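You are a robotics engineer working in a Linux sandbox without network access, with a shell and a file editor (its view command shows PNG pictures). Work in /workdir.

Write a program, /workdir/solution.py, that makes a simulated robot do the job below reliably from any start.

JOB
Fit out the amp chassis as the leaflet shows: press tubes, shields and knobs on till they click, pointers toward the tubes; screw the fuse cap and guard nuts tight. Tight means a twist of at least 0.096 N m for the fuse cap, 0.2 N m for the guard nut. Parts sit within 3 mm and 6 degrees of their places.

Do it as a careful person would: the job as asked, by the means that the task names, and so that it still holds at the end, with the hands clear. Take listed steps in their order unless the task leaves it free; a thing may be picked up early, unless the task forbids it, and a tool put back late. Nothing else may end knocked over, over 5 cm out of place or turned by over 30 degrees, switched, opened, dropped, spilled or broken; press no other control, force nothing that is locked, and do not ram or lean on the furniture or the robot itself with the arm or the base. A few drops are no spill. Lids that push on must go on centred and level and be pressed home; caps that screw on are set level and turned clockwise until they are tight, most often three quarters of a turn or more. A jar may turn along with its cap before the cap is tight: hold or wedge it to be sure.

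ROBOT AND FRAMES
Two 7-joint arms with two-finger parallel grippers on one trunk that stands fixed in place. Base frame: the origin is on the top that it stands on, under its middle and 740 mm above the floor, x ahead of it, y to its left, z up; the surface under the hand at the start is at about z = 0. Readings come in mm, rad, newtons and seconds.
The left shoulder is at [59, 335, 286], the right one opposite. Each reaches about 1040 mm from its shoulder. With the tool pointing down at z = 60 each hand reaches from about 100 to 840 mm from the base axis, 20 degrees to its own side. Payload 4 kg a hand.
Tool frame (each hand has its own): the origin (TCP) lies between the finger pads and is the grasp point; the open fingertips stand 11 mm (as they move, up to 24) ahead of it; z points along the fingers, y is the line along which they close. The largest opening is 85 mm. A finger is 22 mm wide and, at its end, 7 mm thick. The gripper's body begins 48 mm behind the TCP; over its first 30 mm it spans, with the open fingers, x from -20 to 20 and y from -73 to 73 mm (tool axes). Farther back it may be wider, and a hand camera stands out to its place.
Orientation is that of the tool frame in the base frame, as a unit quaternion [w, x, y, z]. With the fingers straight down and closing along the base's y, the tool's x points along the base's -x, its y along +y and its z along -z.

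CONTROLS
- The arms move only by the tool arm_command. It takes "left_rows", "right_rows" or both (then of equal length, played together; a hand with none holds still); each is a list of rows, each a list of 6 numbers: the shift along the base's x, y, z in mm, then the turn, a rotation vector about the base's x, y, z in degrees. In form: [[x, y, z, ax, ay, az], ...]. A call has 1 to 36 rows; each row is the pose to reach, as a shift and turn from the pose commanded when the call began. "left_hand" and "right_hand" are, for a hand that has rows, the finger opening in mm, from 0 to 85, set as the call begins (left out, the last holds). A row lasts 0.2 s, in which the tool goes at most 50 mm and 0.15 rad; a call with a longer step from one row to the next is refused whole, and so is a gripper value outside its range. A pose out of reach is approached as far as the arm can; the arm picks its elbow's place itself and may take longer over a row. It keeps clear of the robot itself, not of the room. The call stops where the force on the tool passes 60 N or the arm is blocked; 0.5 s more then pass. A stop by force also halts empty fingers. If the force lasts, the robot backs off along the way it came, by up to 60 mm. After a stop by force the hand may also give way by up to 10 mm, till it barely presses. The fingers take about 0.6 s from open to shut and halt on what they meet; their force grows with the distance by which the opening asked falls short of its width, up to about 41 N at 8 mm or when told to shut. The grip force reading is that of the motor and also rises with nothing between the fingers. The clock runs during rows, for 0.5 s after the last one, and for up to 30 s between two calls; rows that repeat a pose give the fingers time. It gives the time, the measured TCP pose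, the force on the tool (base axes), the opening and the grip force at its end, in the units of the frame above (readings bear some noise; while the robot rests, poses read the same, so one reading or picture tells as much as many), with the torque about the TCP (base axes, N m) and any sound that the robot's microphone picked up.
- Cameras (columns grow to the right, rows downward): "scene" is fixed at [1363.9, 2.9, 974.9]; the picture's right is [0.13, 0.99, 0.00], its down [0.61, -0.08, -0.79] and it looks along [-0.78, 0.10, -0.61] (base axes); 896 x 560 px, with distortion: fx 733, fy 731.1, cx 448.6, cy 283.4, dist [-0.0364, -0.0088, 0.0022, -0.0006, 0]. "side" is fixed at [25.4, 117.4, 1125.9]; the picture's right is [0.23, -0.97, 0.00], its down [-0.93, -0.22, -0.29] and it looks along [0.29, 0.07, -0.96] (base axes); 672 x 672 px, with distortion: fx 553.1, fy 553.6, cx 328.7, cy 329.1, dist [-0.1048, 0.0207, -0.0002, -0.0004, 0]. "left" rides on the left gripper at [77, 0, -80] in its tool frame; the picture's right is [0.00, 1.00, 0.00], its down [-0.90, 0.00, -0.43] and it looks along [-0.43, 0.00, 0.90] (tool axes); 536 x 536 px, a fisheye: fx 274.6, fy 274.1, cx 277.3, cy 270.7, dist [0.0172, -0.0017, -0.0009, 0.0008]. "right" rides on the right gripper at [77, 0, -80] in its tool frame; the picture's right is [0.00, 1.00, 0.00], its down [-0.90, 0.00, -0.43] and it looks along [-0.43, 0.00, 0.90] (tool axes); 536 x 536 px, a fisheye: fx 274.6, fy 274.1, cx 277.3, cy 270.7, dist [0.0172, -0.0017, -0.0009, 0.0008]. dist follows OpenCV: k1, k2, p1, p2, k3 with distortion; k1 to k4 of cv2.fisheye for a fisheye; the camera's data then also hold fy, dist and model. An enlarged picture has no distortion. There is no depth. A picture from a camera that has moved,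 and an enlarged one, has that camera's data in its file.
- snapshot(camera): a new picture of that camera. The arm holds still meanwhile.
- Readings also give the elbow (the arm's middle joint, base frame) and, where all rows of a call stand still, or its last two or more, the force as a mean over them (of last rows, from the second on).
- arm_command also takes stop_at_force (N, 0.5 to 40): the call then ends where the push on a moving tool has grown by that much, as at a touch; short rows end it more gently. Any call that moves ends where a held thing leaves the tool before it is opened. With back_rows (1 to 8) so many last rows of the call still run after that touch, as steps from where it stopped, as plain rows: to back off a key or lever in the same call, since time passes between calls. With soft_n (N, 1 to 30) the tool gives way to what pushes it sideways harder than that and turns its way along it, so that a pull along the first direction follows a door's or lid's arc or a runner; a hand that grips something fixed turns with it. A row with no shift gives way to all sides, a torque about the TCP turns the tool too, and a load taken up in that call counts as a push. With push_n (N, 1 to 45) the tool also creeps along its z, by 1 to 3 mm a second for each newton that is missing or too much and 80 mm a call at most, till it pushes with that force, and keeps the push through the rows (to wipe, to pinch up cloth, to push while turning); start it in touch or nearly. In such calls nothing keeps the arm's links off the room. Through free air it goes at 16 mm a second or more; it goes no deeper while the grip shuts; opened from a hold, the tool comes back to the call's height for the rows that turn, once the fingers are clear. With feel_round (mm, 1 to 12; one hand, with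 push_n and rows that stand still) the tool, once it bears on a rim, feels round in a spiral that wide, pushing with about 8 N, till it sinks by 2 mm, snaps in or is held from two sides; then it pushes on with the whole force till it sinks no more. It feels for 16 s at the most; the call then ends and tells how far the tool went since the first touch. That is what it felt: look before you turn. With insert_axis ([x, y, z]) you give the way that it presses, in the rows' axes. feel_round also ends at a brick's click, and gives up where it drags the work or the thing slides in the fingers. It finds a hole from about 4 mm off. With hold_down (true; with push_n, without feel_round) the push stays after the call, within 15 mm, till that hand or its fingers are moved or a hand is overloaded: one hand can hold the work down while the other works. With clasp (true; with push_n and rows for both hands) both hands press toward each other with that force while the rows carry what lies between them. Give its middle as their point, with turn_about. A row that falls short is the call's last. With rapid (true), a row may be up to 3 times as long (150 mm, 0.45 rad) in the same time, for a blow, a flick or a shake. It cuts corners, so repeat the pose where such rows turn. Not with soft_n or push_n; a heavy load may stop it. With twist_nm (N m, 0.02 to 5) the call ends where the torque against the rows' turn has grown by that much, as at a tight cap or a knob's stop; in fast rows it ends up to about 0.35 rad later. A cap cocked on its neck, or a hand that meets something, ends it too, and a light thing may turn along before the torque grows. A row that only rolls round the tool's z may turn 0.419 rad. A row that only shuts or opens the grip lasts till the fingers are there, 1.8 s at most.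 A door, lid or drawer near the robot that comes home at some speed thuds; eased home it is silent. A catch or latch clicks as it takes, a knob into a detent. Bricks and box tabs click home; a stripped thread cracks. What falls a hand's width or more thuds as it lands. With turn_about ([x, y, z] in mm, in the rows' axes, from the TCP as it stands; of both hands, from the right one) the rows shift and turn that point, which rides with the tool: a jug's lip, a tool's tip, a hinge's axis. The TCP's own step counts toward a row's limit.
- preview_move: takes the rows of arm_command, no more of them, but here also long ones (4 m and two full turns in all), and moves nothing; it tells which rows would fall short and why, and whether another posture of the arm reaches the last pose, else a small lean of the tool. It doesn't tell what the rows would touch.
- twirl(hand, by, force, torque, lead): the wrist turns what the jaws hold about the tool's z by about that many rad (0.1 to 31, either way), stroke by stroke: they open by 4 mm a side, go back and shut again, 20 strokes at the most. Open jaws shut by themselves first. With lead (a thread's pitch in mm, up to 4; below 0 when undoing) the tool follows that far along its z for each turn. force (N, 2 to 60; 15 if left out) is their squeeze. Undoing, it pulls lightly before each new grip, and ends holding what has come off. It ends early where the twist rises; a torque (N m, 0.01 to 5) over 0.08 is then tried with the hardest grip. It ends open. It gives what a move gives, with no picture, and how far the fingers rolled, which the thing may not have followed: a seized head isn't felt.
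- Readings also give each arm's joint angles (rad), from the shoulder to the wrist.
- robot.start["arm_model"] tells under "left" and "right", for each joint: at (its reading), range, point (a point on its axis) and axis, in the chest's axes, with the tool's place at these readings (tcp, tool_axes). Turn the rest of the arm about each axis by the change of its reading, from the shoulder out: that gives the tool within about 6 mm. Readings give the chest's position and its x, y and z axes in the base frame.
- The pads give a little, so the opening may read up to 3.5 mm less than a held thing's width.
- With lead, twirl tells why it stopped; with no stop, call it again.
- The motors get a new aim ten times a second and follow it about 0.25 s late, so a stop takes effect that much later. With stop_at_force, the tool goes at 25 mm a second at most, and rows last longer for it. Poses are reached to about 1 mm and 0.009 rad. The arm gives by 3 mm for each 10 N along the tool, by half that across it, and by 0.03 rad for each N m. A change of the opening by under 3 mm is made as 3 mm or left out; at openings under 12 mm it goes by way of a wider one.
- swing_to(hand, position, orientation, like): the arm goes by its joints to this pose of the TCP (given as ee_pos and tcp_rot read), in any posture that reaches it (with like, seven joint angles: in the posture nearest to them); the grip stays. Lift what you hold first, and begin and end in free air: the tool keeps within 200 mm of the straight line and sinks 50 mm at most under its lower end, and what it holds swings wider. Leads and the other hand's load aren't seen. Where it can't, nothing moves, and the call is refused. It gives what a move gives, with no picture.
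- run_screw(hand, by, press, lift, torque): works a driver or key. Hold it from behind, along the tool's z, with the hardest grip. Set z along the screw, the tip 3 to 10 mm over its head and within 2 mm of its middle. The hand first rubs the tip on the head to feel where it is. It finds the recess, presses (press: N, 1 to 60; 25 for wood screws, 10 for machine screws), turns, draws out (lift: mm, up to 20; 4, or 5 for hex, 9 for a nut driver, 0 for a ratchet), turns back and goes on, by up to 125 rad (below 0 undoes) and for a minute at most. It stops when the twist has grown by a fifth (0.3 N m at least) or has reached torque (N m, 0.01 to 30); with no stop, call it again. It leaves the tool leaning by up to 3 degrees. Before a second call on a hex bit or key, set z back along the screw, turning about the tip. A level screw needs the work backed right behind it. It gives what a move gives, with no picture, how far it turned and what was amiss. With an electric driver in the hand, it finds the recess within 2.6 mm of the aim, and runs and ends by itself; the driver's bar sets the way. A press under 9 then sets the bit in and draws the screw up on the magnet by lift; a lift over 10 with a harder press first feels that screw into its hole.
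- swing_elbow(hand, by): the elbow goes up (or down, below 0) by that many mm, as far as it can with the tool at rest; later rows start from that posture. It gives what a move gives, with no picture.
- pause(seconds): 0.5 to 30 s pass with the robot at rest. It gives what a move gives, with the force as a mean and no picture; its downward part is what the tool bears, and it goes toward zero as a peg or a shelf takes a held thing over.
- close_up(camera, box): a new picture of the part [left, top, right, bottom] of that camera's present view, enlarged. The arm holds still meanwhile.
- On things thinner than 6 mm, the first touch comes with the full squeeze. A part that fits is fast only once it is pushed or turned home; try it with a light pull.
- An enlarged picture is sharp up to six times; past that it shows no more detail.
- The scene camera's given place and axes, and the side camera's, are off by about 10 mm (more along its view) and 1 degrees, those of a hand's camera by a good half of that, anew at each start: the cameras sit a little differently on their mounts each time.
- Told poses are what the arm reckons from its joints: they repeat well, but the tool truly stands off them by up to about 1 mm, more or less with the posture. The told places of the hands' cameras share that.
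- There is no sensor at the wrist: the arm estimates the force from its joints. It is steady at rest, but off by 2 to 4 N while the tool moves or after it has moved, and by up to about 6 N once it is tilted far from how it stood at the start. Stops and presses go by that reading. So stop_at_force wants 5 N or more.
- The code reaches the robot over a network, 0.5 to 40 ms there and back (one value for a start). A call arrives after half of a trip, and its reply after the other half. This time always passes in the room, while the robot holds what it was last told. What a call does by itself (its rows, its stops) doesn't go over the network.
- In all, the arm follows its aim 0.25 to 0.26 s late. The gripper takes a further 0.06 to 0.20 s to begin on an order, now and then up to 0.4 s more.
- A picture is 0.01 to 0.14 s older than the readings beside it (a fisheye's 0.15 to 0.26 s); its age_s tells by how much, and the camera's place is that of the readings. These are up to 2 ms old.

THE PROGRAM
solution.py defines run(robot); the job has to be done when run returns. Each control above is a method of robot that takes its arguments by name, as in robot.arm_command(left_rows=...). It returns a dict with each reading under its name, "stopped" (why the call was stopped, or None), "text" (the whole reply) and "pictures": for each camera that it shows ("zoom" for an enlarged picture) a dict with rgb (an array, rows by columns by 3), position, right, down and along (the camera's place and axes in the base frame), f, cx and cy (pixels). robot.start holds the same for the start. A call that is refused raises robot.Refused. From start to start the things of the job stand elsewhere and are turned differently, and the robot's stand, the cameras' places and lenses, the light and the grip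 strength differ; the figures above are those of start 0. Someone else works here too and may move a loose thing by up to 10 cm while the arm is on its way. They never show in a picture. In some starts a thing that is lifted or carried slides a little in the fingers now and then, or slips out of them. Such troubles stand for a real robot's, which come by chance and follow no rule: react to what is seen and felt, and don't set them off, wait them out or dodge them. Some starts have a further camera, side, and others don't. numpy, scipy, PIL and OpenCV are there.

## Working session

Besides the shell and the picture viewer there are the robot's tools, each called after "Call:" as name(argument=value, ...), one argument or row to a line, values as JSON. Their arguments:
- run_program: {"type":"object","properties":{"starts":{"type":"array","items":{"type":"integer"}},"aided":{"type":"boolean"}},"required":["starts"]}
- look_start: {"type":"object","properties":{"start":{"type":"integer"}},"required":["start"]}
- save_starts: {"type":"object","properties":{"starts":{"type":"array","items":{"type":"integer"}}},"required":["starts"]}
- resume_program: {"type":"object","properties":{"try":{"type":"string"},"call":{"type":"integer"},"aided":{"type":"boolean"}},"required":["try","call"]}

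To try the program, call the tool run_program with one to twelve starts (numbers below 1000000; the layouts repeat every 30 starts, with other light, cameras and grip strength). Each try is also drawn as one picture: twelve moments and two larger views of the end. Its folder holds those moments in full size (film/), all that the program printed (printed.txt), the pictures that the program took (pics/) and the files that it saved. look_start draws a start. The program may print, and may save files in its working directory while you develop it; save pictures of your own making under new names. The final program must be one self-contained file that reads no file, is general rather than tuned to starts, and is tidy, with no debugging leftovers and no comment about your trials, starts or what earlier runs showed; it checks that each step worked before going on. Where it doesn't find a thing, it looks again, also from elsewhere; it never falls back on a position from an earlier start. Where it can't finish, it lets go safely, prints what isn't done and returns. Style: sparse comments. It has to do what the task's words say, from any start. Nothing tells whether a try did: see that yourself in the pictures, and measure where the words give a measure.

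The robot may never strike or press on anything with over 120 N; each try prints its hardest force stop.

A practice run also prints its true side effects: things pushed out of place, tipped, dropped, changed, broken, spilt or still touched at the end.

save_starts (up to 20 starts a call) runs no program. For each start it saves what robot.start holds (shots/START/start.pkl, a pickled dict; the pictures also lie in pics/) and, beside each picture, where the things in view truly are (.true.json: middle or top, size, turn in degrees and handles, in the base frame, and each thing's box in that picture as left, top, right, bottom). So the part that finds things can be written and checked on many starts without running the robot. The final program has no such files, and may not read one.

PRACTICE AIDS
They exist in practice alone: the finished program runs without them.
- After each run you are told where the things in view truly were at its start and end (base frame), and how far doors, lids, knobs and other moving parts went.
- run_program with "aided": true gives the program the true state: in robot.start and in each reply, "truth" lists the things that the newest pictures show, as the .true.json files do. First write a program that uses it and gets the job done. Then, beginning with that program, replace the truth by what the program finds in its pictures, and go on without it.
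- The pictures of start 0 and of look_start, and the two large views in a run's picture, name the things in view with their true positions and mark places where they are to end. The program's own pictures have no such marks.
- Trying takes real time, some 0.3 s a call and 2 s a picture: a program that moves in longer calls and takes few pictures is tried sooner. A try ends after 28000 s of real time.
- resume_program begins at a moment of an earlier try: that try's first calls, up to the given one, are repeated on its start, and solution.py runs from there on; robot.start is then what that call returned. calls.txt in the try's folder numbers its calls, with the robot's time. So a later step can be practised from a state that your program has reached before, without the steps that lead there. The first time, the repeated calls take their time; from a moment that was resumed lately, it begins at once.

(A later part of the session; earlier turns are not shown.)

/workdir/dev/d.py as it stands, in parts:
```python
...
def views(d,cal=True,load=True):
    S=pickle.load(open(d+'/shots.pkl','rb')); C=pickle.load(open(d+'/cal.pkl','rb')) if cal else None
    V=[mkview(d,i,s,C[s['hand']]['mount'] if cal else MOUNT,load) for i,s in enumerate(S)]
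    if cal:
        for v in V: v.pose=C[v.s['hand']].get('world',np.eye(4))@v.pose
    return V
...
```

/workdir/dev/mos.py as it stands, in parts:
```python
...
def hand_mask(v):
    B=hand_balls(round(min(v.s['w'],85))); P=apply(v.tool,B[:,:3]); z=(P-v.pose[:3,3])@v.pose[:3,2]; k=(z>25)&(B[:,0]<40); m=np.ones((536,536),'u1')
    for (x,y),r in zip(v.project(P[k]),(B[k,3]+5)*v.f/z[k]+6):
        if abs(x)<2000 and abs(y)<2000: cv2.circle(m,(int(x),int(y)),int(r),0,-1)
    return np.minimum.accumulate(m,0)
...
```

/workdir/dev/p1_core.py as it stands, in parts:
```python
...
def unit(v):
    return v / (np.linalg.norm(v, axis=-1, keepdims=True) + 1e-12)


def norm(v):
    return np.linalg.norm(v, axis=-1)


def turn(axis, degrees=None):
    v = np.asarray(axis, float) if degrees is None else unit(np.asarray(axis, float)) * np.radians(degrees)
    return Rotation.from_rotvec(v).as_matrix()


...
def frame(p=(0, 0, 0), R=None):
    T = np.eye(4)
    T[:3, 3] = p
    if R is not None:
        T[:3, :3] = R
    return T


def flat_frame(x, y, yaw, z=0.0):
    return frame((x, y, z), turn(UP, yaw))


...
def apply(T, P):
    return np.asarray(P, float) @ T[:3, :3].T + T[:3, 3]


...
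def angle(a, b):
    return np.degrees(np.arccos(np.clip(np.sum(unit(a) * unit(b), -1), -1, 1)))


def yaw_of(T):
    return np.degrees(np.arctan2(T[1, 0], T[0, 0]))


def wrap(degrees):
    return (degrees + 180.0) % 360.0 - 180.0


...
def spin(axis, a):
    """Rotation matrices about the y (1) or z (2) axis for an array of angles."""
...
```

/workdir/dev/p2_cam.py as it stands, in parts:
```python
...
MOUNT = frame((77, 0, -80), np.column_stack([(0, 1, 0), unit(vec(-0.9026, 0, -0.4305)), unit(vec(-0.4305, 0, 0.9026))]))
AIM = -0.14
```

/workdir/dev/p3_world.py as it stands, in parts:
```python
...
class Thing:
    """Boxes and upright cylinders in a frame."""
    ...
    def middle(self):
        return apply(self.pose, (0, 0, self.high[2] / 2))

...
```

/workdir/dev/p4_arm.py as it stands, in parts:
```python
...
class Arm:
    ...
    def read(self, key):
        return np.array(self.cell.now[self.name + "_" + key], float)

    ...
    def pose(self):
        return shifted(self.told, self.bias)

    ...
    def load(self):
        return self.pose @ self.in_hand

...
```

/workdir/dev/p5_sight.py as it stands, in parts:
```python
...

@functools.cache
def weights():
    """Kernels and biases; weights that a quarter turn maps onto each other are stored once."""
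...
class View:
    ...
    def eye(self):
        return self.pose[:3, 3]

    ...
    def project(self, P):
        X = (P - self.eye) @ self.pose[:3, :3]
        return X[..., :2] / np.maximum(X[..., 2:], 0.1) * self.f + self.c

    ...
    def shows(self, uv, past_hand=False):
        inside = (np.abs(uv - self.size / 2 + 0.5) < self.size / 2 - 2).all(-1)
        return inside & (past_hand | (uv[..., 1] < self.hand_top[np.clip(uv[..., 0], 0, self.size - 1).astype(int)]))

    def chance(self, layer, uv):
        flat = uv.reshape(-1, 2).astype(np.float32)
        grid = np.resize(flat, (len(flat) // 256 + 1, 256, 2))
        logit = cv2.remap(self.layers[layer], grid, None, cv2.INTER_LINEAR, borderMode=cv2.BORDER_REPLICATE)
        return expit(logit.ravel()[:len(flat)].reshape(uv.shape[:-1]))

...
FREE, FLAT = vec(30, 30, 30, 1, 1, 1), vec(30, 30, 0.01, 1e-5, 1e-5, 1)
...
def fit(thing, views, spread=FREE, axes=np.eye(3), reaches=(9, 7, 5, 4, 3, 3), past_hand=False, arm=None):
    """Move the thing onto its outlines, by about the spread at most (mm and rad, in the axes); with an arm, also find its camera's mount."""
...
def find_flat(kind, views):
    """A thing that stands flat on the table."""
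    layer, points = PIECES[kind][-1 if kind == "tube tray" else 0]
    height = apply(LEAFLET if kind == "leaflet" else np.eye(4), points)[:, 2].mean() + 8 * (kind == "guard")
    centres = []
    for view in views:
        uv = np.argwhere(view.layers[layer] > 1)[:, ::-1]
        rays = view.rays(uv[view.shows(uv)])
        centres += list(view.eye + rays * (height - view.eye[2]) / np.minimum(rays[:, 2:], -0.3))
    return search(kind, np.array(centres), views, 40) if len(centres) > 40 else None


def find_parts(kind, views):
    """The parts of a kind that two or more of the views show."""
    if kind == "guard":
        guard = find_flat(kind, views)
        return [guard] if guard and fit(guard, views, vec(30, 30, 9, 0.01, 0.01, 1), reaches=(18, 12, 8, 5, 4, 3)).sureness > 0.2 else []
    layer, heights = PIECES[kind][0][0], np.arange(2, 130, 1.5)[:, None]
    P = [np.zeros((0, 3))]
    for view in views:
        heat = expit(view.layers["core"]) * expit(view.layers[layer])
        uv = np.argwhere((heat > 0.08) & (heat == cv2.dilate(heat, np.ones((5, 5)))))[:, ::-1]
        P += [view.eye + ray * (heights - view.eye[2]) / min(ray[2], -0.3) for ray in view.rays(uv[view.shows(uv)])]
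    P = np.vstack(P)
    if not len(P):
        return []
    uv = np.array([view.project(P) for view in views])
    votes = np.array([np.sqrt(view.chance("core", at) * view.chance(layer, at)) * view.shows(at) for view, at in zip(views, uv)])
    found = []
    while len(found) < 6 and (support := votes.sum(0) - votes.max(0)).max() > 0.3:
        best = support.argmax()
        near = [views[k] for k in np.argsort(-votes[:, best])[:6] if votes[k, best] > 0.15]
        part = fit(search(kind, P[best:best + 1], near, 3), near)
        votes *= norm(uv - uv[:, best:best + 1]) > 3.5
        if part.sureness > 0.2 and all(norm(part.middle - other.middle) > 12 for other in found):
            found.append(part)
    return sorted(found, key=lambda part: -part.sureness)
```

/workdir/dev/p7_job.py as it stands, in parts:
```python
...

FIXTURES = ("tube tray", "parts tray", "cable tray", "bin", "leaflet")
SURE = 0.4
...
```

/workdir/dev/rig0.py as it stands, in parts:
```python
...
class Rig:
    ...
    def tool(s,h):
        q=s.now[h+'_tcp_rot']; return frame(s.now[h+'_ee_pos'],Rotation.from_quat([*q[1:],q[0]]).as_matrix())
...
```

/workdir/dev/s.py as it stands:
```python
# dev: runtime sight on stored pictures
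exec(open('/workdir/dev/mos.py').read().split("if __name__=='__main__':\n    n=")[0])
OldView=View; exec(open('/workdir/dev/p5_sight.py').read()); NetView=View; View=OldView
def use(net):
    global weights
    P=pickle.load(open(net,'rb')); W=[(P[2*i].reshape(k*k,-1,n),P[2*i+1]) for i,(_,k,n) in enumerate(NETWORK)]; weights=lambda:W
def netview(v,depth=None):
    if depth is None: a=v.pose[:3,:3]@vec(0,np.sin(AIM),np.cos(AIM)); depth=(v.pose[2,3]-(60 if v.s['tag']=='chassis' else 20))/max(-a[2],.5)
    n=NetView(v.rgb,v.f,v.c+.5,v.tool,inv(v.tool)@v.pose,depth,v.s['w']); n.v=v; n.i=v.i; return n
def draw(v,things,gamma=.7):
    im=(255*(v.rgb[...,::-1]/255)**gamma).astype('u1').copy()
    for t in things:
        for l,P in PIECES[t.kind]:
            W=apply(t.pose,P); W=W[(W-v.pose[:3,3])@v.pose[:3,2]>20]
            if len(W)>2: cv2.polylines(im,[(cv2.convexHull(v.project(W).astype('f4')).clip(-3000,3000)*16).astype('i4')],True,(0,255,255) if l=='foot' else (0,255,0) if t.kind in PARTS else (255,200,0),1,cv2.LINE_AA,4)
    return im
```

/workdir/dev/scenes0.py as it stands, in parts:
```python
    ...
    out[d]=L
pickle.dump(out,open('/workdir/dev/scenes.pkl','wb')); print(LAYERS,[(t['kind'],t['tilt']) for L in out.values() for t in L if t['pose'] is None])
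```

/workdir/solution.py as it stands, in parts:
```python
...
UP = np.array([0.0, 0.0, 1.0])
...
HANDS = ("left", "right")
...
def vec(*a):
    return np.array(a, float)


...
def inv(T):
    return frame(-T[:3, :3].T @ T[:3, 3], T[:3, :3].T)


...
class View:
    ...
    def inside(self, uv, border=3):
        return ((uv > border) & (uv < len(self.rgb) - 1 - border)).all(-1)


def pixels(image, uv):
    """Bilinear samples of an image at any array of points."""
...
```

```bash
cd /workdir && cat > dev/ev.py <<'E'
# offline check of the runtime sight: ev.py net what runs...
exec(open('/workdir/dev/s.py').read()); use(sys.argv[1]); what=sys.argv[2]; SC=pickle.load(open('/workdir/dev/scenes.pkl','rb'))
class A: pass
def errs(p,L,i=None):
    c=[t for t in L if t['kind']==p.kind and (i is None or t['span'][0]<=i<t['span'][1])]
    mid=apply(p.pose,(3*(p.kind=='knob'),0,LEN[p.kind]/2)); t=min(c,key=lambda t:norm(t['c']-mid)); d=mid-t['c']
    a=angle(p.axis,t['pose'][:3,2]) if t['pose'] is not None else abs(angle(p.axis,UP)-t['tilt'])
    y=wrap(yaw_of(p.pose)-yaw_of(t['pose'])) if t['pose'] is not None and p.kind in('knob','guard') else 0
    return t,d,a,(y+90)%180-90 if p.kind=='guard' else y
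R=[]; 
for n in (map(int,sys.argv[3:]) if sys.argv[3:] else range(30)):
    d=RUNS[n]; L=SC[d]; t0=time.time()
    if 'c' in what:
        V=views(d,False); C=pickle.load(open(d+'/cal.pkl','rb'))
        for h in HANDS:
            arm=A(); arm.mount=MOUNT; W=[netview(v) for v in V if v.s['hand']==h and v.s['tag']=='survey'][:3]
            ch=find_flat('chassis',W); fit(ch,W,FLAT,reaches=(25,18,12,8,5),arm=arm); e0=np.r_[(ch.pose-C[h]['chassis'])[:2,3],wrap(yaw_of(ch.pose)-yaw_of(C[h]['chassis'])),ch.sureness]
            W=[netview(v) for v in V if v.s['hand']==h and v.s['tag']=='chassis']
            for w in W: w.pose=w.tool@arm.mount
            fit(ch,W,vec(9,9,9,1e-5,1e-5,1),reaches=(22,16,12,8,5,4,3,3),arm=arm); M=C[h]['mount']; P=vec(0,0,80)
            e=np.r_[(ch.pose-C[h]['chassis'])[:3,3],wrap(yaw_of(ch.pose)-yaw_of(C[h]['chassis'])),(arm.mount-M)[:3,3],apply(arm.mount@inv(M),P)-P,ch.sureness]; R.append(e)
            if abs(e0[:3]).max()>8 or abs(e[:4]).max()>1.5: print(n,h[0],e0,e)
    V=views(d) if what!='c' else []
    if 'f' in what or 's' in what: W=[netview(v) for v in V if v.s['tag']=='survey']
    if 'f' in what:
        o=[]
        for k in ('tube tray','parts tray','cable tray','bin','leaflet'):
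            f=fit(find_flat(k,W),W,FLAT,reaches=(20,12,8,5,4)); T=[t['pose'] for t in L if t['kind']==k][0]; y=wrap(yaw_of(f.pose)-yaw_of(T))
            o+=[*(f.pose-T)[:2,3],(y+90)%180-90 if k in('cable tray','bin') else y]
        print(n,np.round(o,1),round(time.time()-t0,1))
    if 's' in what:
        seen=[]; o=[]
        for k in PARTS:
            for p in find_parts(k,W):
                t,dd,a,y=errs(p,L)
                if norm(dd)<12: seen.append(id(t)); R.append([norm(dd),a,p.sureness])
                if norm(dd)>=12 and k!='knob': o.append(f'FP {k} {p.middle.round()} {p.sureness:.2f}')
                elif k!='knob' and (norm(dd)>4 or a>15): o.append(f'BAD {k} {norm(dd):.1f} {a:.0f} {p.sureness:.2f}')
        print(n,o,'MISS',[(t['kind'],t['c'].tolist()) for t in L if t['kind'] in PARTS and id(t) not in seen],round(time.time()-t0,1))
    if 'p' in what:
        for tag,g in itertools.groupby([v for v in V if v.s['tag'] in NAME],lambda v:(v.s['tag'],v.s['hand'])):
            g=list(g)
            for j in range(0,len(g)-2,3):
                W=[netview(v) for v in g[j:j+3]]; k=NAME[tag[0]]; aim=lambda c:sum(angle(c-w.eye,w.pose[:3,:3]@vec(0,np.sin(AIM),np.cos(AIM))) for w in W)
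                t=min([t for t in L if t['kind']==k],key=lambda t:aim(t['c'])); F=[p for p in find_parts(k,W) if norm(p.middle-t['c'])<15]
                if not F: print(n,'MISS',k,t['c'],t['tilt']); continue
                _,dd,a,y=errs(F[0],[t]); R.append((list(PARTS).index(k),*dd,a,y,F[0].sureness))
                if norm(dd)>2.2 or a>8 or abs(y)>5 or F[0].sureness<.4: print(n,k,t['c'],t['tilt'],dd,round(a),round(y),round(F[0].sureness,2))
R=np.array(R)
if what=='c': print(R.mean(0),'\n',R.std(0))
if what=='s': print(np.percentile(R,[1,10,50,90,99],axis=0))
if what=='p':
    for i,k in enumerate(PARTS): r=R[R[:,0]==i][:,1:]; print(k,len(r),np.median(r,0),np.percentile(abs(r),90,axis=0))
E
sleep 45; tail -1 train.log; pgrep -f train.py; (time python3 dev/ev.py net1.pkl c 0 1 2 3 4 5 6 7 27 24) 2>&1 & (time python3 dev/ev.py net1.pkl f 0 1 2 3 4 5 6 7 27 24) > /tmp/f.txt 2>&1; wait; cat /tmp/f.txt
```

```text
7999 1635 108.9 8.9 21.8 6.8 10.7 5.6 1.7 1.3 1.0 2.4 3.9 6.9 4.8 3.9 13.4 4.6 1.6 2.2 7.3
0 l [  3.97 -63.38   1.64   0.36] [  5.63 -57.52  -1.77   2.97   5.71  -2.12   1.6    3.09  -0.66   0.3    0.33]
2 l [ -5.95 -75.12   1.23   0.34] [  6.12 -57.65  -2.35   3.26   5.34   1.66   1.01   3.14   0.87  -0.09   0.34]
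[ 0.59 -5.75 -0.03  0.34  0.53  0.02 -0.03  0.35  0.04 -0.13  0.76] 
 [ 1.77 17.28  0.72  0.93  1.69  0.74  0.54  0.93  0.29  0.26  0.14]

real	1m20.022s
user	1m16.033s
sys	0m1.910s
0 [  -6.8   57.9  -89.9  -48.9  731.   -89.9  -12.2 -121.6   44.    16.5    0.8   -0.5  122.5   -8.6  170.8] 10.1
1 [  -8.3   55.4  -91.2  -48.7  730.9  -90.2  -12.2 -122.7   43.9   -1.6    1.2   -0.   175.7    2.9 -141.7] 7.3
2 [ -12.    53.5  -88.   -18.3  778.7 -105.3  -12.5 -117.8   45.9    0.4   -9.7    0.9   95.1    8.8 -163.4] 6.0
3 [ -11.8   55.   -88.5  -18.2  782.3   74.6  -13.2 -118.1   45.9   -0.4    0.8    0.1  103.8   14.5  149.8] 5.8
4 [ -10.3   55.5  -89.   -49.6  790.8  -90.   -12.3 -122.9   44.1   -0.5    2.4    0.5  115.    37.8 -156.3] 8.3
5 [  -7.4   51.4  -89.7  -52.5  737.   -91.2  -15.  -122.6   48.7   -1.2    1.5   -0.   130.2   -3.3  151.1] 6.0
6 [ -10.9   53.3  -88.5  -17.3  786.  -105.7   -9.9 -124.1   43.6    0.2    2.1   -0.   110.3   12.8 -160.8] 8.8
7 [  -7.1   59.8  -91.4  -48.2  754.6  -84.4    0.7 -111.6   43.6    0.1    1.1    0.    98.7   14.6 -163.9] 6.3
27 [  -8.7   56.2  -90.2  -64.4  803.    91.5  -12.2 -121.9   44.1   -1.3   -3.4   -1.1  142.4   19.5 -152.7] 7.3
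24 [  -9.8   53.5  -89.   -50.9  729.8  -89.7  -10.8 -120.2   44.9    0.1    1.     0.1  193.7  124.   147.7] 8.0

real	1m14.869s
user	1m10.937s
sys	0m2.048s
```

```bash
cd /workdir && python3 - <<'E'
p=open('dev/p5_sight.py').read()
a=p.index('@functools.cache\ndef probes'); b=p.index('def find_parts')
p=p[:a]+'''def evidence(views, layer, P):
    """How far the views agree that the points lie within the layer, from -1 to 1."""
    total, seen = 0, 0.3
    for view in views:
        uv = view.project(P)
        shown = view.shows(uv)
        total, seen = total + shown * (2 * view.chance(layer, uv) - 1), seen + shown
    return total / seen


def find_flat(kind, views, floor=0):
    """Where a thing that stands flat fits best, seen from above."""
    grid = np.dstack([*np.meshgrid(np.arange(0, 760, 6), np.arange(-900, 900, 6)), np.zeros((300, 127))])
    rest, layers = LEAFLET if kind == "leaflet" else frame((0, 0, floor)), collections.defaultdict(list)
    for layer, points in PIECES[kind]:
        layers[layer].append(apply(rest, points))
    maps = {layer: evidence(views, layer, grid + UP * pieces[0][:, 2].mean()).astype(np.float32) for layer, pieces in layers.items()}
    best = 0, None
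    for yaw in range(-60, 60, 5) if kind == "leaflet" else range(0, 360, 5):
        score = 0
        for layer, pieces in layers.items():
            stamp = np.zeros((101, 101), np.float32)
            for P in pieces:
                cv2.fillConvexPoly(stamp, cv2.convexHull(np.int32((P @ turn(UP, -yaw))[:, :2] / 6 + 50.5)), 1)
            stamp = (2 * stamp - cv2.dilate(stamp, np.ones((5, 5)))) / np.sqrt(stamp.sum())
            score = score + cv2.filter2D(maps[layer] + 0.5 * (maps[layer] != 0), -1, stamp, borderType=cv2.BORDER_CONSTANT)
        if score.max() > best[0]:
            best = score.max(), flat_frame(*grid.reshape(-1, 3)[score.argmax(), :2], yaw) @ rest
    return Thing(kind, best[1]) if best[0] > 3 else None


@functools.cache
def probes(kind):
    """For each piece of a part, points just inside it."""
    rng, out = np.random.default_rng(0), []
    for layer, points in PIECES[kind]:
        P = rng.permutation(points)[:30]
        inward = points.mean(0) - P
        out.append((layer, P + inward * np.minimum(0.5, 2 / norm(inward))[:, None]))
    return out


def search(kind, centre, views):
    """The part, with its middle near the centre, whose pieces fall best within their layers."""
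    rng, middle = np.random.default_rng(0), Thing(kind, np.eye(4)).middle
    p, R = np.tile(centre, (400, 1)), Rotation.random(400, rng).as_matrix()
    for size in (0.7, 0.5, 0.3, 0.2, 0.12, 0.07, 0):
        score = sum(evidence(views, layer, (P - middle) @ R.swapaxes(1, 2) + p[:, None]).mean(1) for layer, P in probes(kind))
        best = np.repeat(np.argsort(-score)[:20], 12)
        noise = rng.normal(size=(len(best), 6)) * size * (np.arange(len(best)) % 12 > 0)[:, None]
        p, R = p[best] + 3 * noise[:, :3], turn(0.7 * noise[:, 3:]) @ R[best]
        R[1::12] = R[1::12] @ spin(1, np.pi)
    return Thing(kind, frame(p[0] - R[0] @ middle, R[0]))


'''+p[b:]
p=p.replace("search(kind, P[best:best + 1], near, 3)","search(kind, P[best], near)").replace("guard = find_flat(kind, views)","guard = find_flat(kind, views, 8)")
open('dev/p5_sight.py','w').write(p)
E
(time python3 dev/ev.py net1.pkl c 0 1 2 3 4 5 6 7 27 24) 2>&1 & (time python3 dev/ev.py net1.pkl f 0 1 2 3 4 5 6 7 27 24) > /tmp/f.txt 2>&1; wait; cat /tmp/f.txt
```

```text
[ 0.    0.    0.18  0.02 -0.02  0.06 -0.17  0.04  0.04 -0.14  0.81] 
 [0.12 0.07 0.23 0.06 0.3  0.45 0.29 0.14 0.16 0.26 0.01]

real	1m27.131s
user	1m23.496s
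sys	0m1.651s
0 [ 0.6  0.1 -0.  -0.   0.1  0.   1.1 -0.3 -0.   0.   1.  -0.3 -0.8 -0.6 -0. ] 7.4
1 [ -0.5   0.5  -0.   -0.1   0.1  -0.   -0.4   0.3  -0.   -1.5   1.2  -0.1 -72.3  15.4  -0.6] 8.6
2 [-0.4  0.3  0.1  0.2  0.   0.1 -0.7  0.2 -0.   0.4 -9.7  0.9 -0.6  0.2 -0.2] 9.9
3 [ 0.1 -0.1 -0.1 -0.3 -0.3  0.   0.6 -0.7 -0.1 -0.4  0.8  0.1 -0.7 -0.1  0. ] 9.1
4 [-0.2  0.4  0.   0.  -0.1  0.  -0.2  0.3  0.  -0.5  2.4  0.5 -0.7  0.2 -0. ] 8.1
5 [-0.2  0.   0.  -0.2 -0.3  0.   0.1 -0.4 -0.1 -1.2  1.5 -0.1 -0.2  0.5 -0.1] 6.9
6 [-0.1  0.3 -0.1  1.7  0.3  0.  -0.1 -0.  -0.1  0.3  2.  -0.  -0.7 -0.4  0. ] 7.4
7 [ 0.   0.5 -0.   0.3 -0.1 -0.   0.2  0.3  0.1  0.1  1.1 -0.  -0.7  0.3 -0.1] 7.7
27 [ 0.1 -0.  -0.   0.7 -0.2  0.   0.1  0.1  0.1 -1.2 -3.5 -1.1 -0.5  0.2 -0.1] 8.8
24 [ -0.1  -0.5   0.   -0.1  -0.5   0.1   0.   -0.6  -0.1   0.    1.1   0.1   6.2 109.    0. ] 8.0

real	1m22.775s
user	1m19.687s
sys	0m1.542s
```

```bash
cd /workdir && python3 - <<'E'
p=open('dev/p5_sight.py').read()
p=p.replace('layers[layer].append(apply(rest, points))','layers[layer].append(apply(rest, points[points[:, 0] < 90] if kind == "leaflet" else points))')
open('dev/p5_sight.py','w').write(p)
E
(time python3 dev/ev.py net1.pkl s 0 1 2 3 4 5 6 7 8 9 10 11) 2>&1 & (time python3 dev/ev.py net1.pkl f 1 24 8 9 10 11 12 13 14 15 16 17 18 19 20 21 22 23 25 26 28 29) > /tmp/f.txt 2>&1; wait; cat /tmp/f.txt
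```

```text
Traceback (most recent call last):
  File "/workdir/dev/ev.py", line 34, in <module>
    for p in find_parts(k,W):
             ~~~~~~~~~~^^^^^
  File "<string>", line 240, in find_parts
  File "<string>", line 212, in search
  File "<string>", line 212, in <genexpr>
AttributeError: 'float' object has no attribute 'mean'

real	0m9.482s
user	0m9.182s
sys	0m0.248s
1 [-0.5  0.5 -0.  -0.1  0.1 -0.  -0.4  0.3 -0.  -1.5  1.2 -0.1 -1.  -0.4 -0.1] 7.5
24 [ -0.1  -0.5   0.   -0.1  -0.5   0.1   0.   -0.6  -0.1   0.    1.1   0.1   6.2 109.   -0. ] 7.4
8 [ 0.1  0.2 -0.   0.1 -0.2  0.   0.3 -0.  -0.1 -0.5  0.9  0.5 -0.4  0.6 -0.2] 6.0
9 [-0.2  0.3  0.2  0.2  0.3 -0.1 -0.1 -0.1 -0.1 -1.4 -6.   0.4 -0.6  0.4 -0. ] 5.9
10 [-0.2 -0.3  0.1  0.5  0.1 -0.  -0.2 -1.4 -0.1 -0.4  1.1  0.  -1.  -0.1 -0.1] 8.1
11 [  -0.7   -0.     0.    -0.2   -0.2 -179.9   -1.4   -0.6   -0.1    0.1    1.1    0.1   -0.8    0.2   -0. ] 9.4
12 [-0.1 -0.1 -0.1  0.1 -0.4  0.  -0.3 -0.7 -0.1 -1.   1.1 -0.1 -0.7 -0.2 -0. ] 10.1
13 [-0.3  0.1  0.1 -0.2  0.1 -0.  -0.3  0.1 -0.  -0.   0.6 -0.2 -0.6  0.1 -0. ] 7.5
14 [  0.5  -0.1   0.1   0.2  -0.5  -0.    0.4  -0.7  -0.   -1.1   0.5  -0.3  -2.8 109.1  -0.1] 7.4
15 [ -0.   -0.3   0.1   0.2  -0.2  -0.   -0.   -0.7  -0.1  -0.6  -0.7  -1.3  -1.6 110.8  -0.1] 6.9
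16 [ 0.   0.4  0.   0.2 -0.1  0.  -0.4  0.1  0.1 -0.6  0.9 -0.2 -0.5  0.2 -0.1] 8.5
17 [-0.2  0.4  0.   0.1  0.1 -0.   0.1  0.3  0.   0.   1.4 -0.  -0.3  0.1 -0. ] 8.6
18 [-0.4 -0.5  0.1 -0.2 -0.2  0.  -0.3 -0.7 -0.   0.1  0.2  0.2 -1.2 -0.1  0. ] 8.3
19 [-0.3 -0.   0.1 -0.1  0.   0.1 -0.  -0.3 -0.1 -0.9  1.4 -0.3  0.5 46.   0. ] 7.4
20 [-0.2  0.2 -0.  -0.2 -0.3  0.  -0.  -0.3 -0.  -0.  -0.1 -0.2 -0.5  0.2 -0.2] 8.6
21 [-0.1 -0.4 -0.  -1.5  0.1 -0.1 -0.1 -0.7 -0.1 -1.2 -0.3  0.2 -1.  -0.2 -0. ] 7.4
22 [-0.2  0.   0.1 -0.1 -0.4 -0.  -0.3 -0.4 -0.1 -0.9  0.3 -0.8 -0.7 -0.2 -0. ] 9.7
23 [ 0.3  0.3  0.   0.4 -0.3  0.   0.2 -0.1 -0.  -1.2  0.5 -0.2 -0.9 -0.1 -0.1] 9.1
25 [ 0.6  0.3 -0.1 -0.1 -0.4 -0.   1.   8.3  0.2 -0.8 -0.6  0.5 -0.5 -0.1  0. ] 8.1
26 [-0.1 -0.2 -0.1 -0.3 -0.2  0.1 -0.  -0.6 -0.1 -0.1  0.9  0.  -0.8 -0.4  0. ] 8.5
28 [-0.3  0.2 -0.  -0.3 -0.6  0.  -0.1 -0.3 -0.  -0.9  0.8 -0.  -0.3 -0.2 -0.1] 7.9
29 [-0.4  0.3  0.1  2.   0.4  0.1 -0.3  0.  -0.  -0.5  1.9 -0.  -0.7  0.3 -0.1] 7.5

real	2m56.790s
user	2m53.453s
sys	0m1.677s
```

```bash
cd /workdir && python3 - <<'E'
p=open('dev/p5_sight.py').read()
p=p.replace('for yaw in range(-60, 60, 5) if kind == "leaflet" else range(0, 360, 5):','for yaw in range(-90, 270 if kind in ("chassis", "tube tray") else 90, 5):')
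p=p.replace("near = [views[k] for k in np.argsort(-votes[:, best])[:6] if votes[k, best] > 0.15]","near = [views[k] for rank, k in enumerate(np.argsort(-votes[:, best])[:6]) if rank < 2 or votes[k, best] > 0.15]")
open('dev/p5_sight.py','w').write(p)
E
cat > /tmp/a.py <<'E'
exec(open('/workdir/dev/s.py').read()); use('net1.pkl'); SC=pickle.load(open('/workdir/dev/scenes.pkl','rb')); ims=[]
for n,k,idx in((14,'leaflet',(0,1,7)),(25,'cable tray',(2,3,4))):
    V=[v for v in views(RUNS[n]) if v.s['tag']=='survey']; W=[netview(v) for v in V]; f=fit(find_flat(k,W),W,FLAT,reaches=(20,12,8,5,4)); print(f.sureness,f.pose[:3,3],SC[RUNS[n]][0]['pose'][:3,3])
    T=[Thing(t['kind'],t['pose']) for t in SC[RUNS[n]] if t['kind']==k]; print(T[0].pose[:3,3])
    ims.append(np.hstack([cv2.addWeighted(draw(V[i],[f]),.6,draw(V[i],T),.4,0) for i in idx]))
cv2.imwrite('view/a.png',np.vstack(ims))
E
python3 /tmp/a.py & (time python3 dev/ev.py net1.pkl s 0 1 2 3 4 5 6 7 8 9 10 11) 2>&1; wait
```

```text
0.5824506627544774 [508.4    9.54   4.7 ] [343.79 -70.99   0.  ]
[511.23 -99.56   4.7 ]
0.6316826833349862 [395.93 604.98  -0.  ] [325.13  69.57   0.  ]
[394.89 596.73   0.  ]
0 ['FP power tube [571. 462.   5.] 0.33', 'FP preamp tube [465. 335.  10.] 0.36', 'FP shield [133. 486.  38.] 0.38', 'BAD fuse 1.0 179 0.35'] MISS [] 10.8
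1 ['BAD power tube 11.2 53 0.38', 'FP rectifier [392. 268.  88.] 0.24', 'BAD guard nut 2.4 117 0.73', 'BAD fuse cap 11.3 60 0.37'] MISS [('shield', [93.0, 172.0, 16.0])] 9.0
2 ['FP power tube [359. 365.  38.] 0.35', 'FP rectifier [418. 372.  16.] 0.24', 'FP preamp tube [401. 403.  26.] 0.31', 'FP preamp tube [437. 502.  22.] 0.27', 'BAD shield 4.9 28 0.54', 'BAD fuse 0.3 176 0.37', 'BAD fuse cap 1.0 71 0.30'] MISS [] 7.7
3 ['BAD power tube 10.2 80 0.33', 'BAD guard nut 4.5 30 0.62', 'FP preamp tube [512. 213.  15.] 0.30', 'FP shield [231. 240.  41.] 0.26'] MISS [] 10.8
4 ['FP power tube [398. 231.  30.] 0.28', 'FP power tube [531. 129.  -0.] 0.23', 'FP rectifier [389. 166.  84.] 0.32', 'BAD guard nut 4.8 55 0.34', 'FP preamp tube [469. 176.   4.] 0.23', 'BAD fuse 0.7 179 0.33'] MISS [] 10.2
5 ['FP power tube [383. 282.  99.] 0.34', 'FP power tube [407. 385.  99.] 0.21', 'FP power tube [430. 451.  39.] 0.20', 'FP rectifier [412. 382.  48.] 0.33', 'FP rectifier [395. 348.  75.] 0.32', 'FP rectifier [389. 366. 102.] 0.30', 'FP preamp tube [330. 313.  28.] 0.42', 'FP preamp tube [291. 263.  41.] 0.33', 'FP shield [230. 256.  38.] 0.42', 'FP shield [285. 424.  25.] 0.28', 'BAD fuse 2.6 179 0.41', 'FP fuse [ 396. -256.   37.] 0.22'] MISS [] 10.1
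6 ['FP preamp tube [330. 368.  23.] 0.35', 'FP shield [195. 201.  32.] 0.37', 'BAD fuse 1.4 177 0.34'] MISS [] 9.8
7 ['FP rectifier [399. 355.  79.] 0.29', 'BAD guard nut 1.3 94 0.53', 'FP preamp tube [338. 402.  85.] 0.36', 'FP shield [248. 333.  50.] 0.25', 'FP shield [253. 345.  28.] 0.24', 'BAD fuse 1.8 178 0.27'] MISS [] 12.5
8 ['FP power tube [440. 447.  15.] 0.20', 'BAD guard nut 2.5 126 0.63', 'BAD guard nut 5.2 69 0.30', 'FP preamp tube [331. 375.  37.] 0.49', 'FP shield [195. 299.  37.] 0.42', 'FP shield [202. 288.  43.] 0.32', 'BAD fuse 1.4 177 0.33', 'BAD fuse cap 1.3 79 0.30'] MISS [] 10.8
9 ['FP power tube [458. 212.  29.] 0.38', 'FP rectifier [387. 168.  90.] 0.39', 'FP rectifier [406. 185.  47.] 0.31', 'BAD guard nut 1.2 119 0.62', 'FP preamp tube [324. 243.  21.] 0.42', 'FP preamp tube [326. 224.  64.] 0.40', 'BAD fuse 0.5 178 0.33'] MISS [] 9.4
10 ['FP power tube [408. 151.  34.] 0.21', 'FP rectifier [389. 263.  78.] 0.36', 'FP preamp tube [407. 158.  34.] 0.20', 'FP shield [256. 184.  38.] 0.37', 'FP shield [272. 284.  16.] 0.34', 'FP shield [139. 314.  35.] 0.28', 'BAD fuse 1.5 178 0.36'] MISS [] 10.3
11 ['FP power tube [408. 333.   8.] 0.38', 'FP power tube [320. 348.  10.] 0.29', 'FP rectifier [491. 361.  19.] 0.23', 'BAD guard nut 1.1 123 0.66', 'BAD preamp tube 4.5 11 0.55', 'FP preamp tube [304. 372.  30.] 0.32', 'FP preamp tube [331. 376.  13.] 0.26', 'FP shield [245. 317.  36.] 0.42', 'FP shield [252. 279.  -0.] 0.33', 'FP shield [254. 282.  30.] 0.27', 'BAD fuse 1.0 177 0.36'] MISS [] 10.5
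[[  0.27   0.2    0.27]
 [  0.52   0.48   0.34]
 [  1.37   3.25   0.61]
 [  3.27  79.55   0.7 ]
 [ 10.39 178.94   0.74]]

real	2m2.681s
user	1m59.823s
sys	0m2.018s
```

View /workdir/view/a.png

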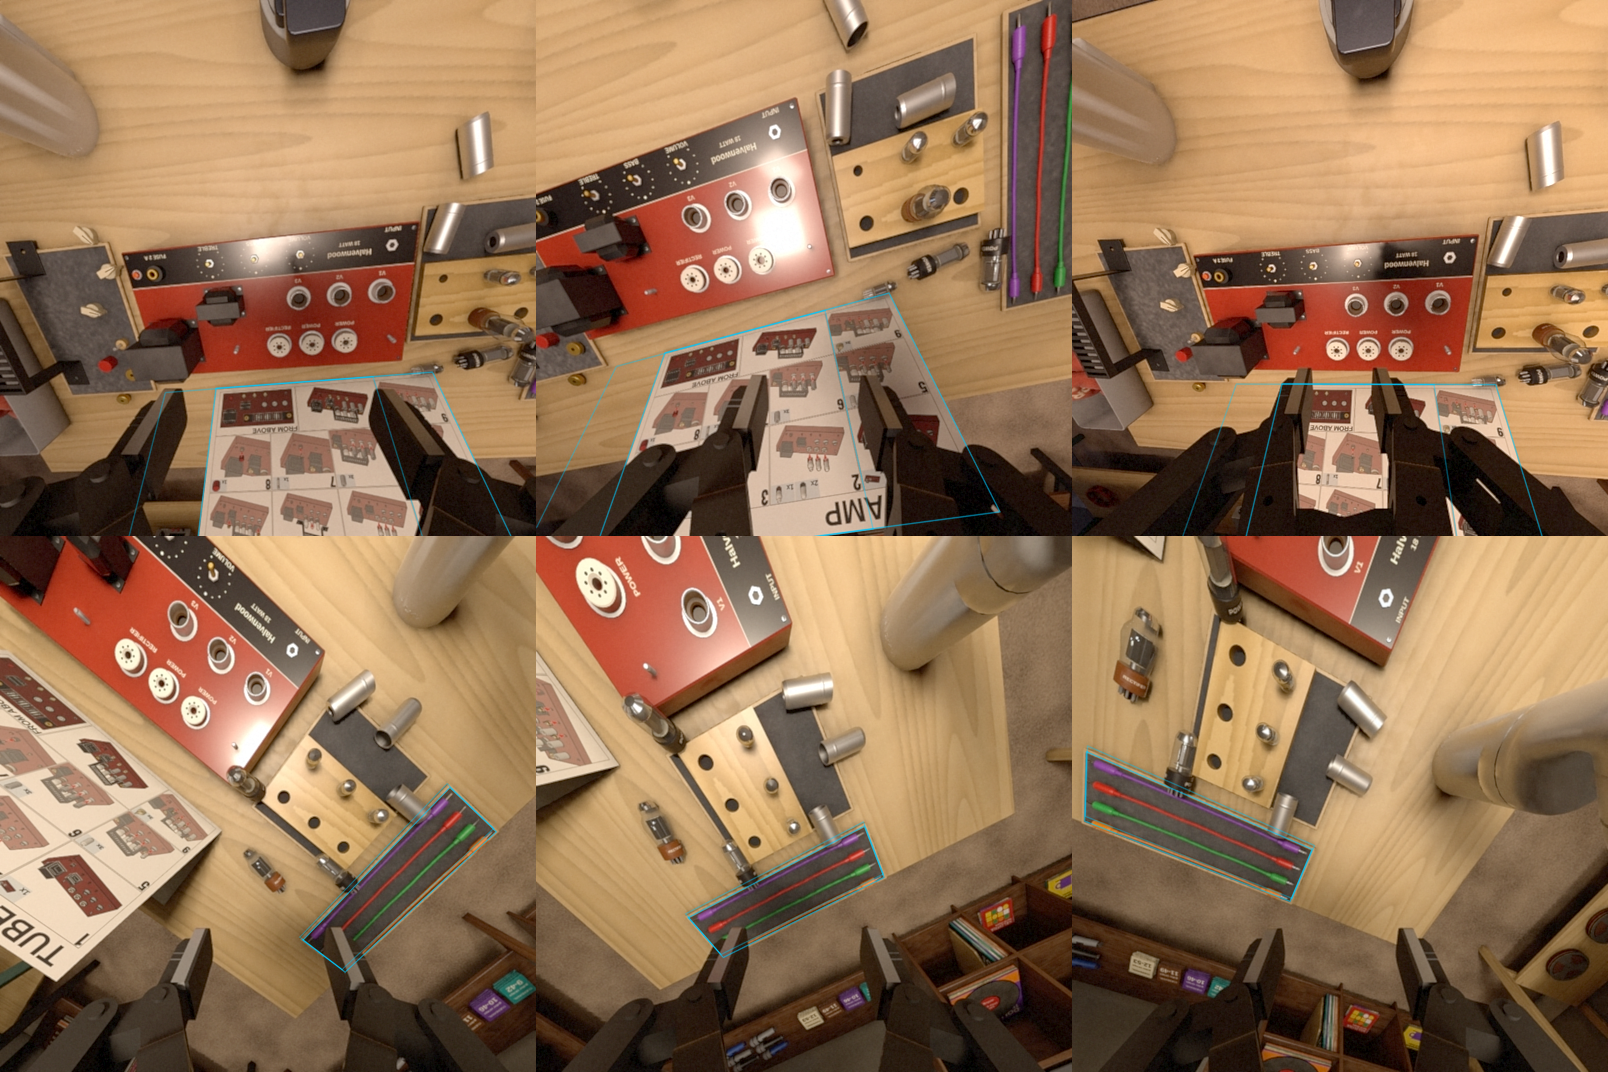

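```bash
cd /workdir && cat > /tmp/a.py <<'E'
exec(open('/workdir/dev/s.py').read()); SC=pickle.load(open('/workdir/dev/scenes.pkl','rb')); ims=[]
for n in (0,14,15,19,24,27):
    V=[v for v in views(RUNS[n])]; T=[t['pose'] for t in SC[RUNS[n]] if t['kind']=='leaflet'][0]
    F=T@frame((0,0,0),np.array([[0,-1,0],[-1,0,0],[0,0,-1.]])); F[:3,2]*=-1
    a=np.arange(-250,250,1/1.25); b=np.arange(-400,20,1/1.25); P=F[:3,3]+a[None,:,None]*F[:3,0]+b[:,None,None]*F[:3,1]
    acc=np.zeros(P.shape,'f4'); W=np.zeros(P.shape[:2],'f4')+1e-20
    for v in V:
        uv=v.project(P); r=P-v.pose[:3,3]; w=v.inside(uv,2)*(r@v.pose[:3,2]>30)*pixels(hand_mask(v),uv)*(np.maximum(-unit(r)@F[:3,2],0)*v.f/norm(r))**10*(v.pose[2,3]>250)
        acc+=pixels(v.rgb,uv)*w[...,None]; W+=w
    im=(255*(acc/W[...,None]/255)**.7).astype('u1')[...,::-1].copy(); cv2.putText(im,str(n),(3,15),0,.6,(0,255,0),2); ims.append(im)
cv2.imwrite('view/a.png',np.vstack([np.hstack(ims[:3]),np.hstack(ims[3:])]))
E
python3 /tmp/a.py
```

```text
(no output)
```

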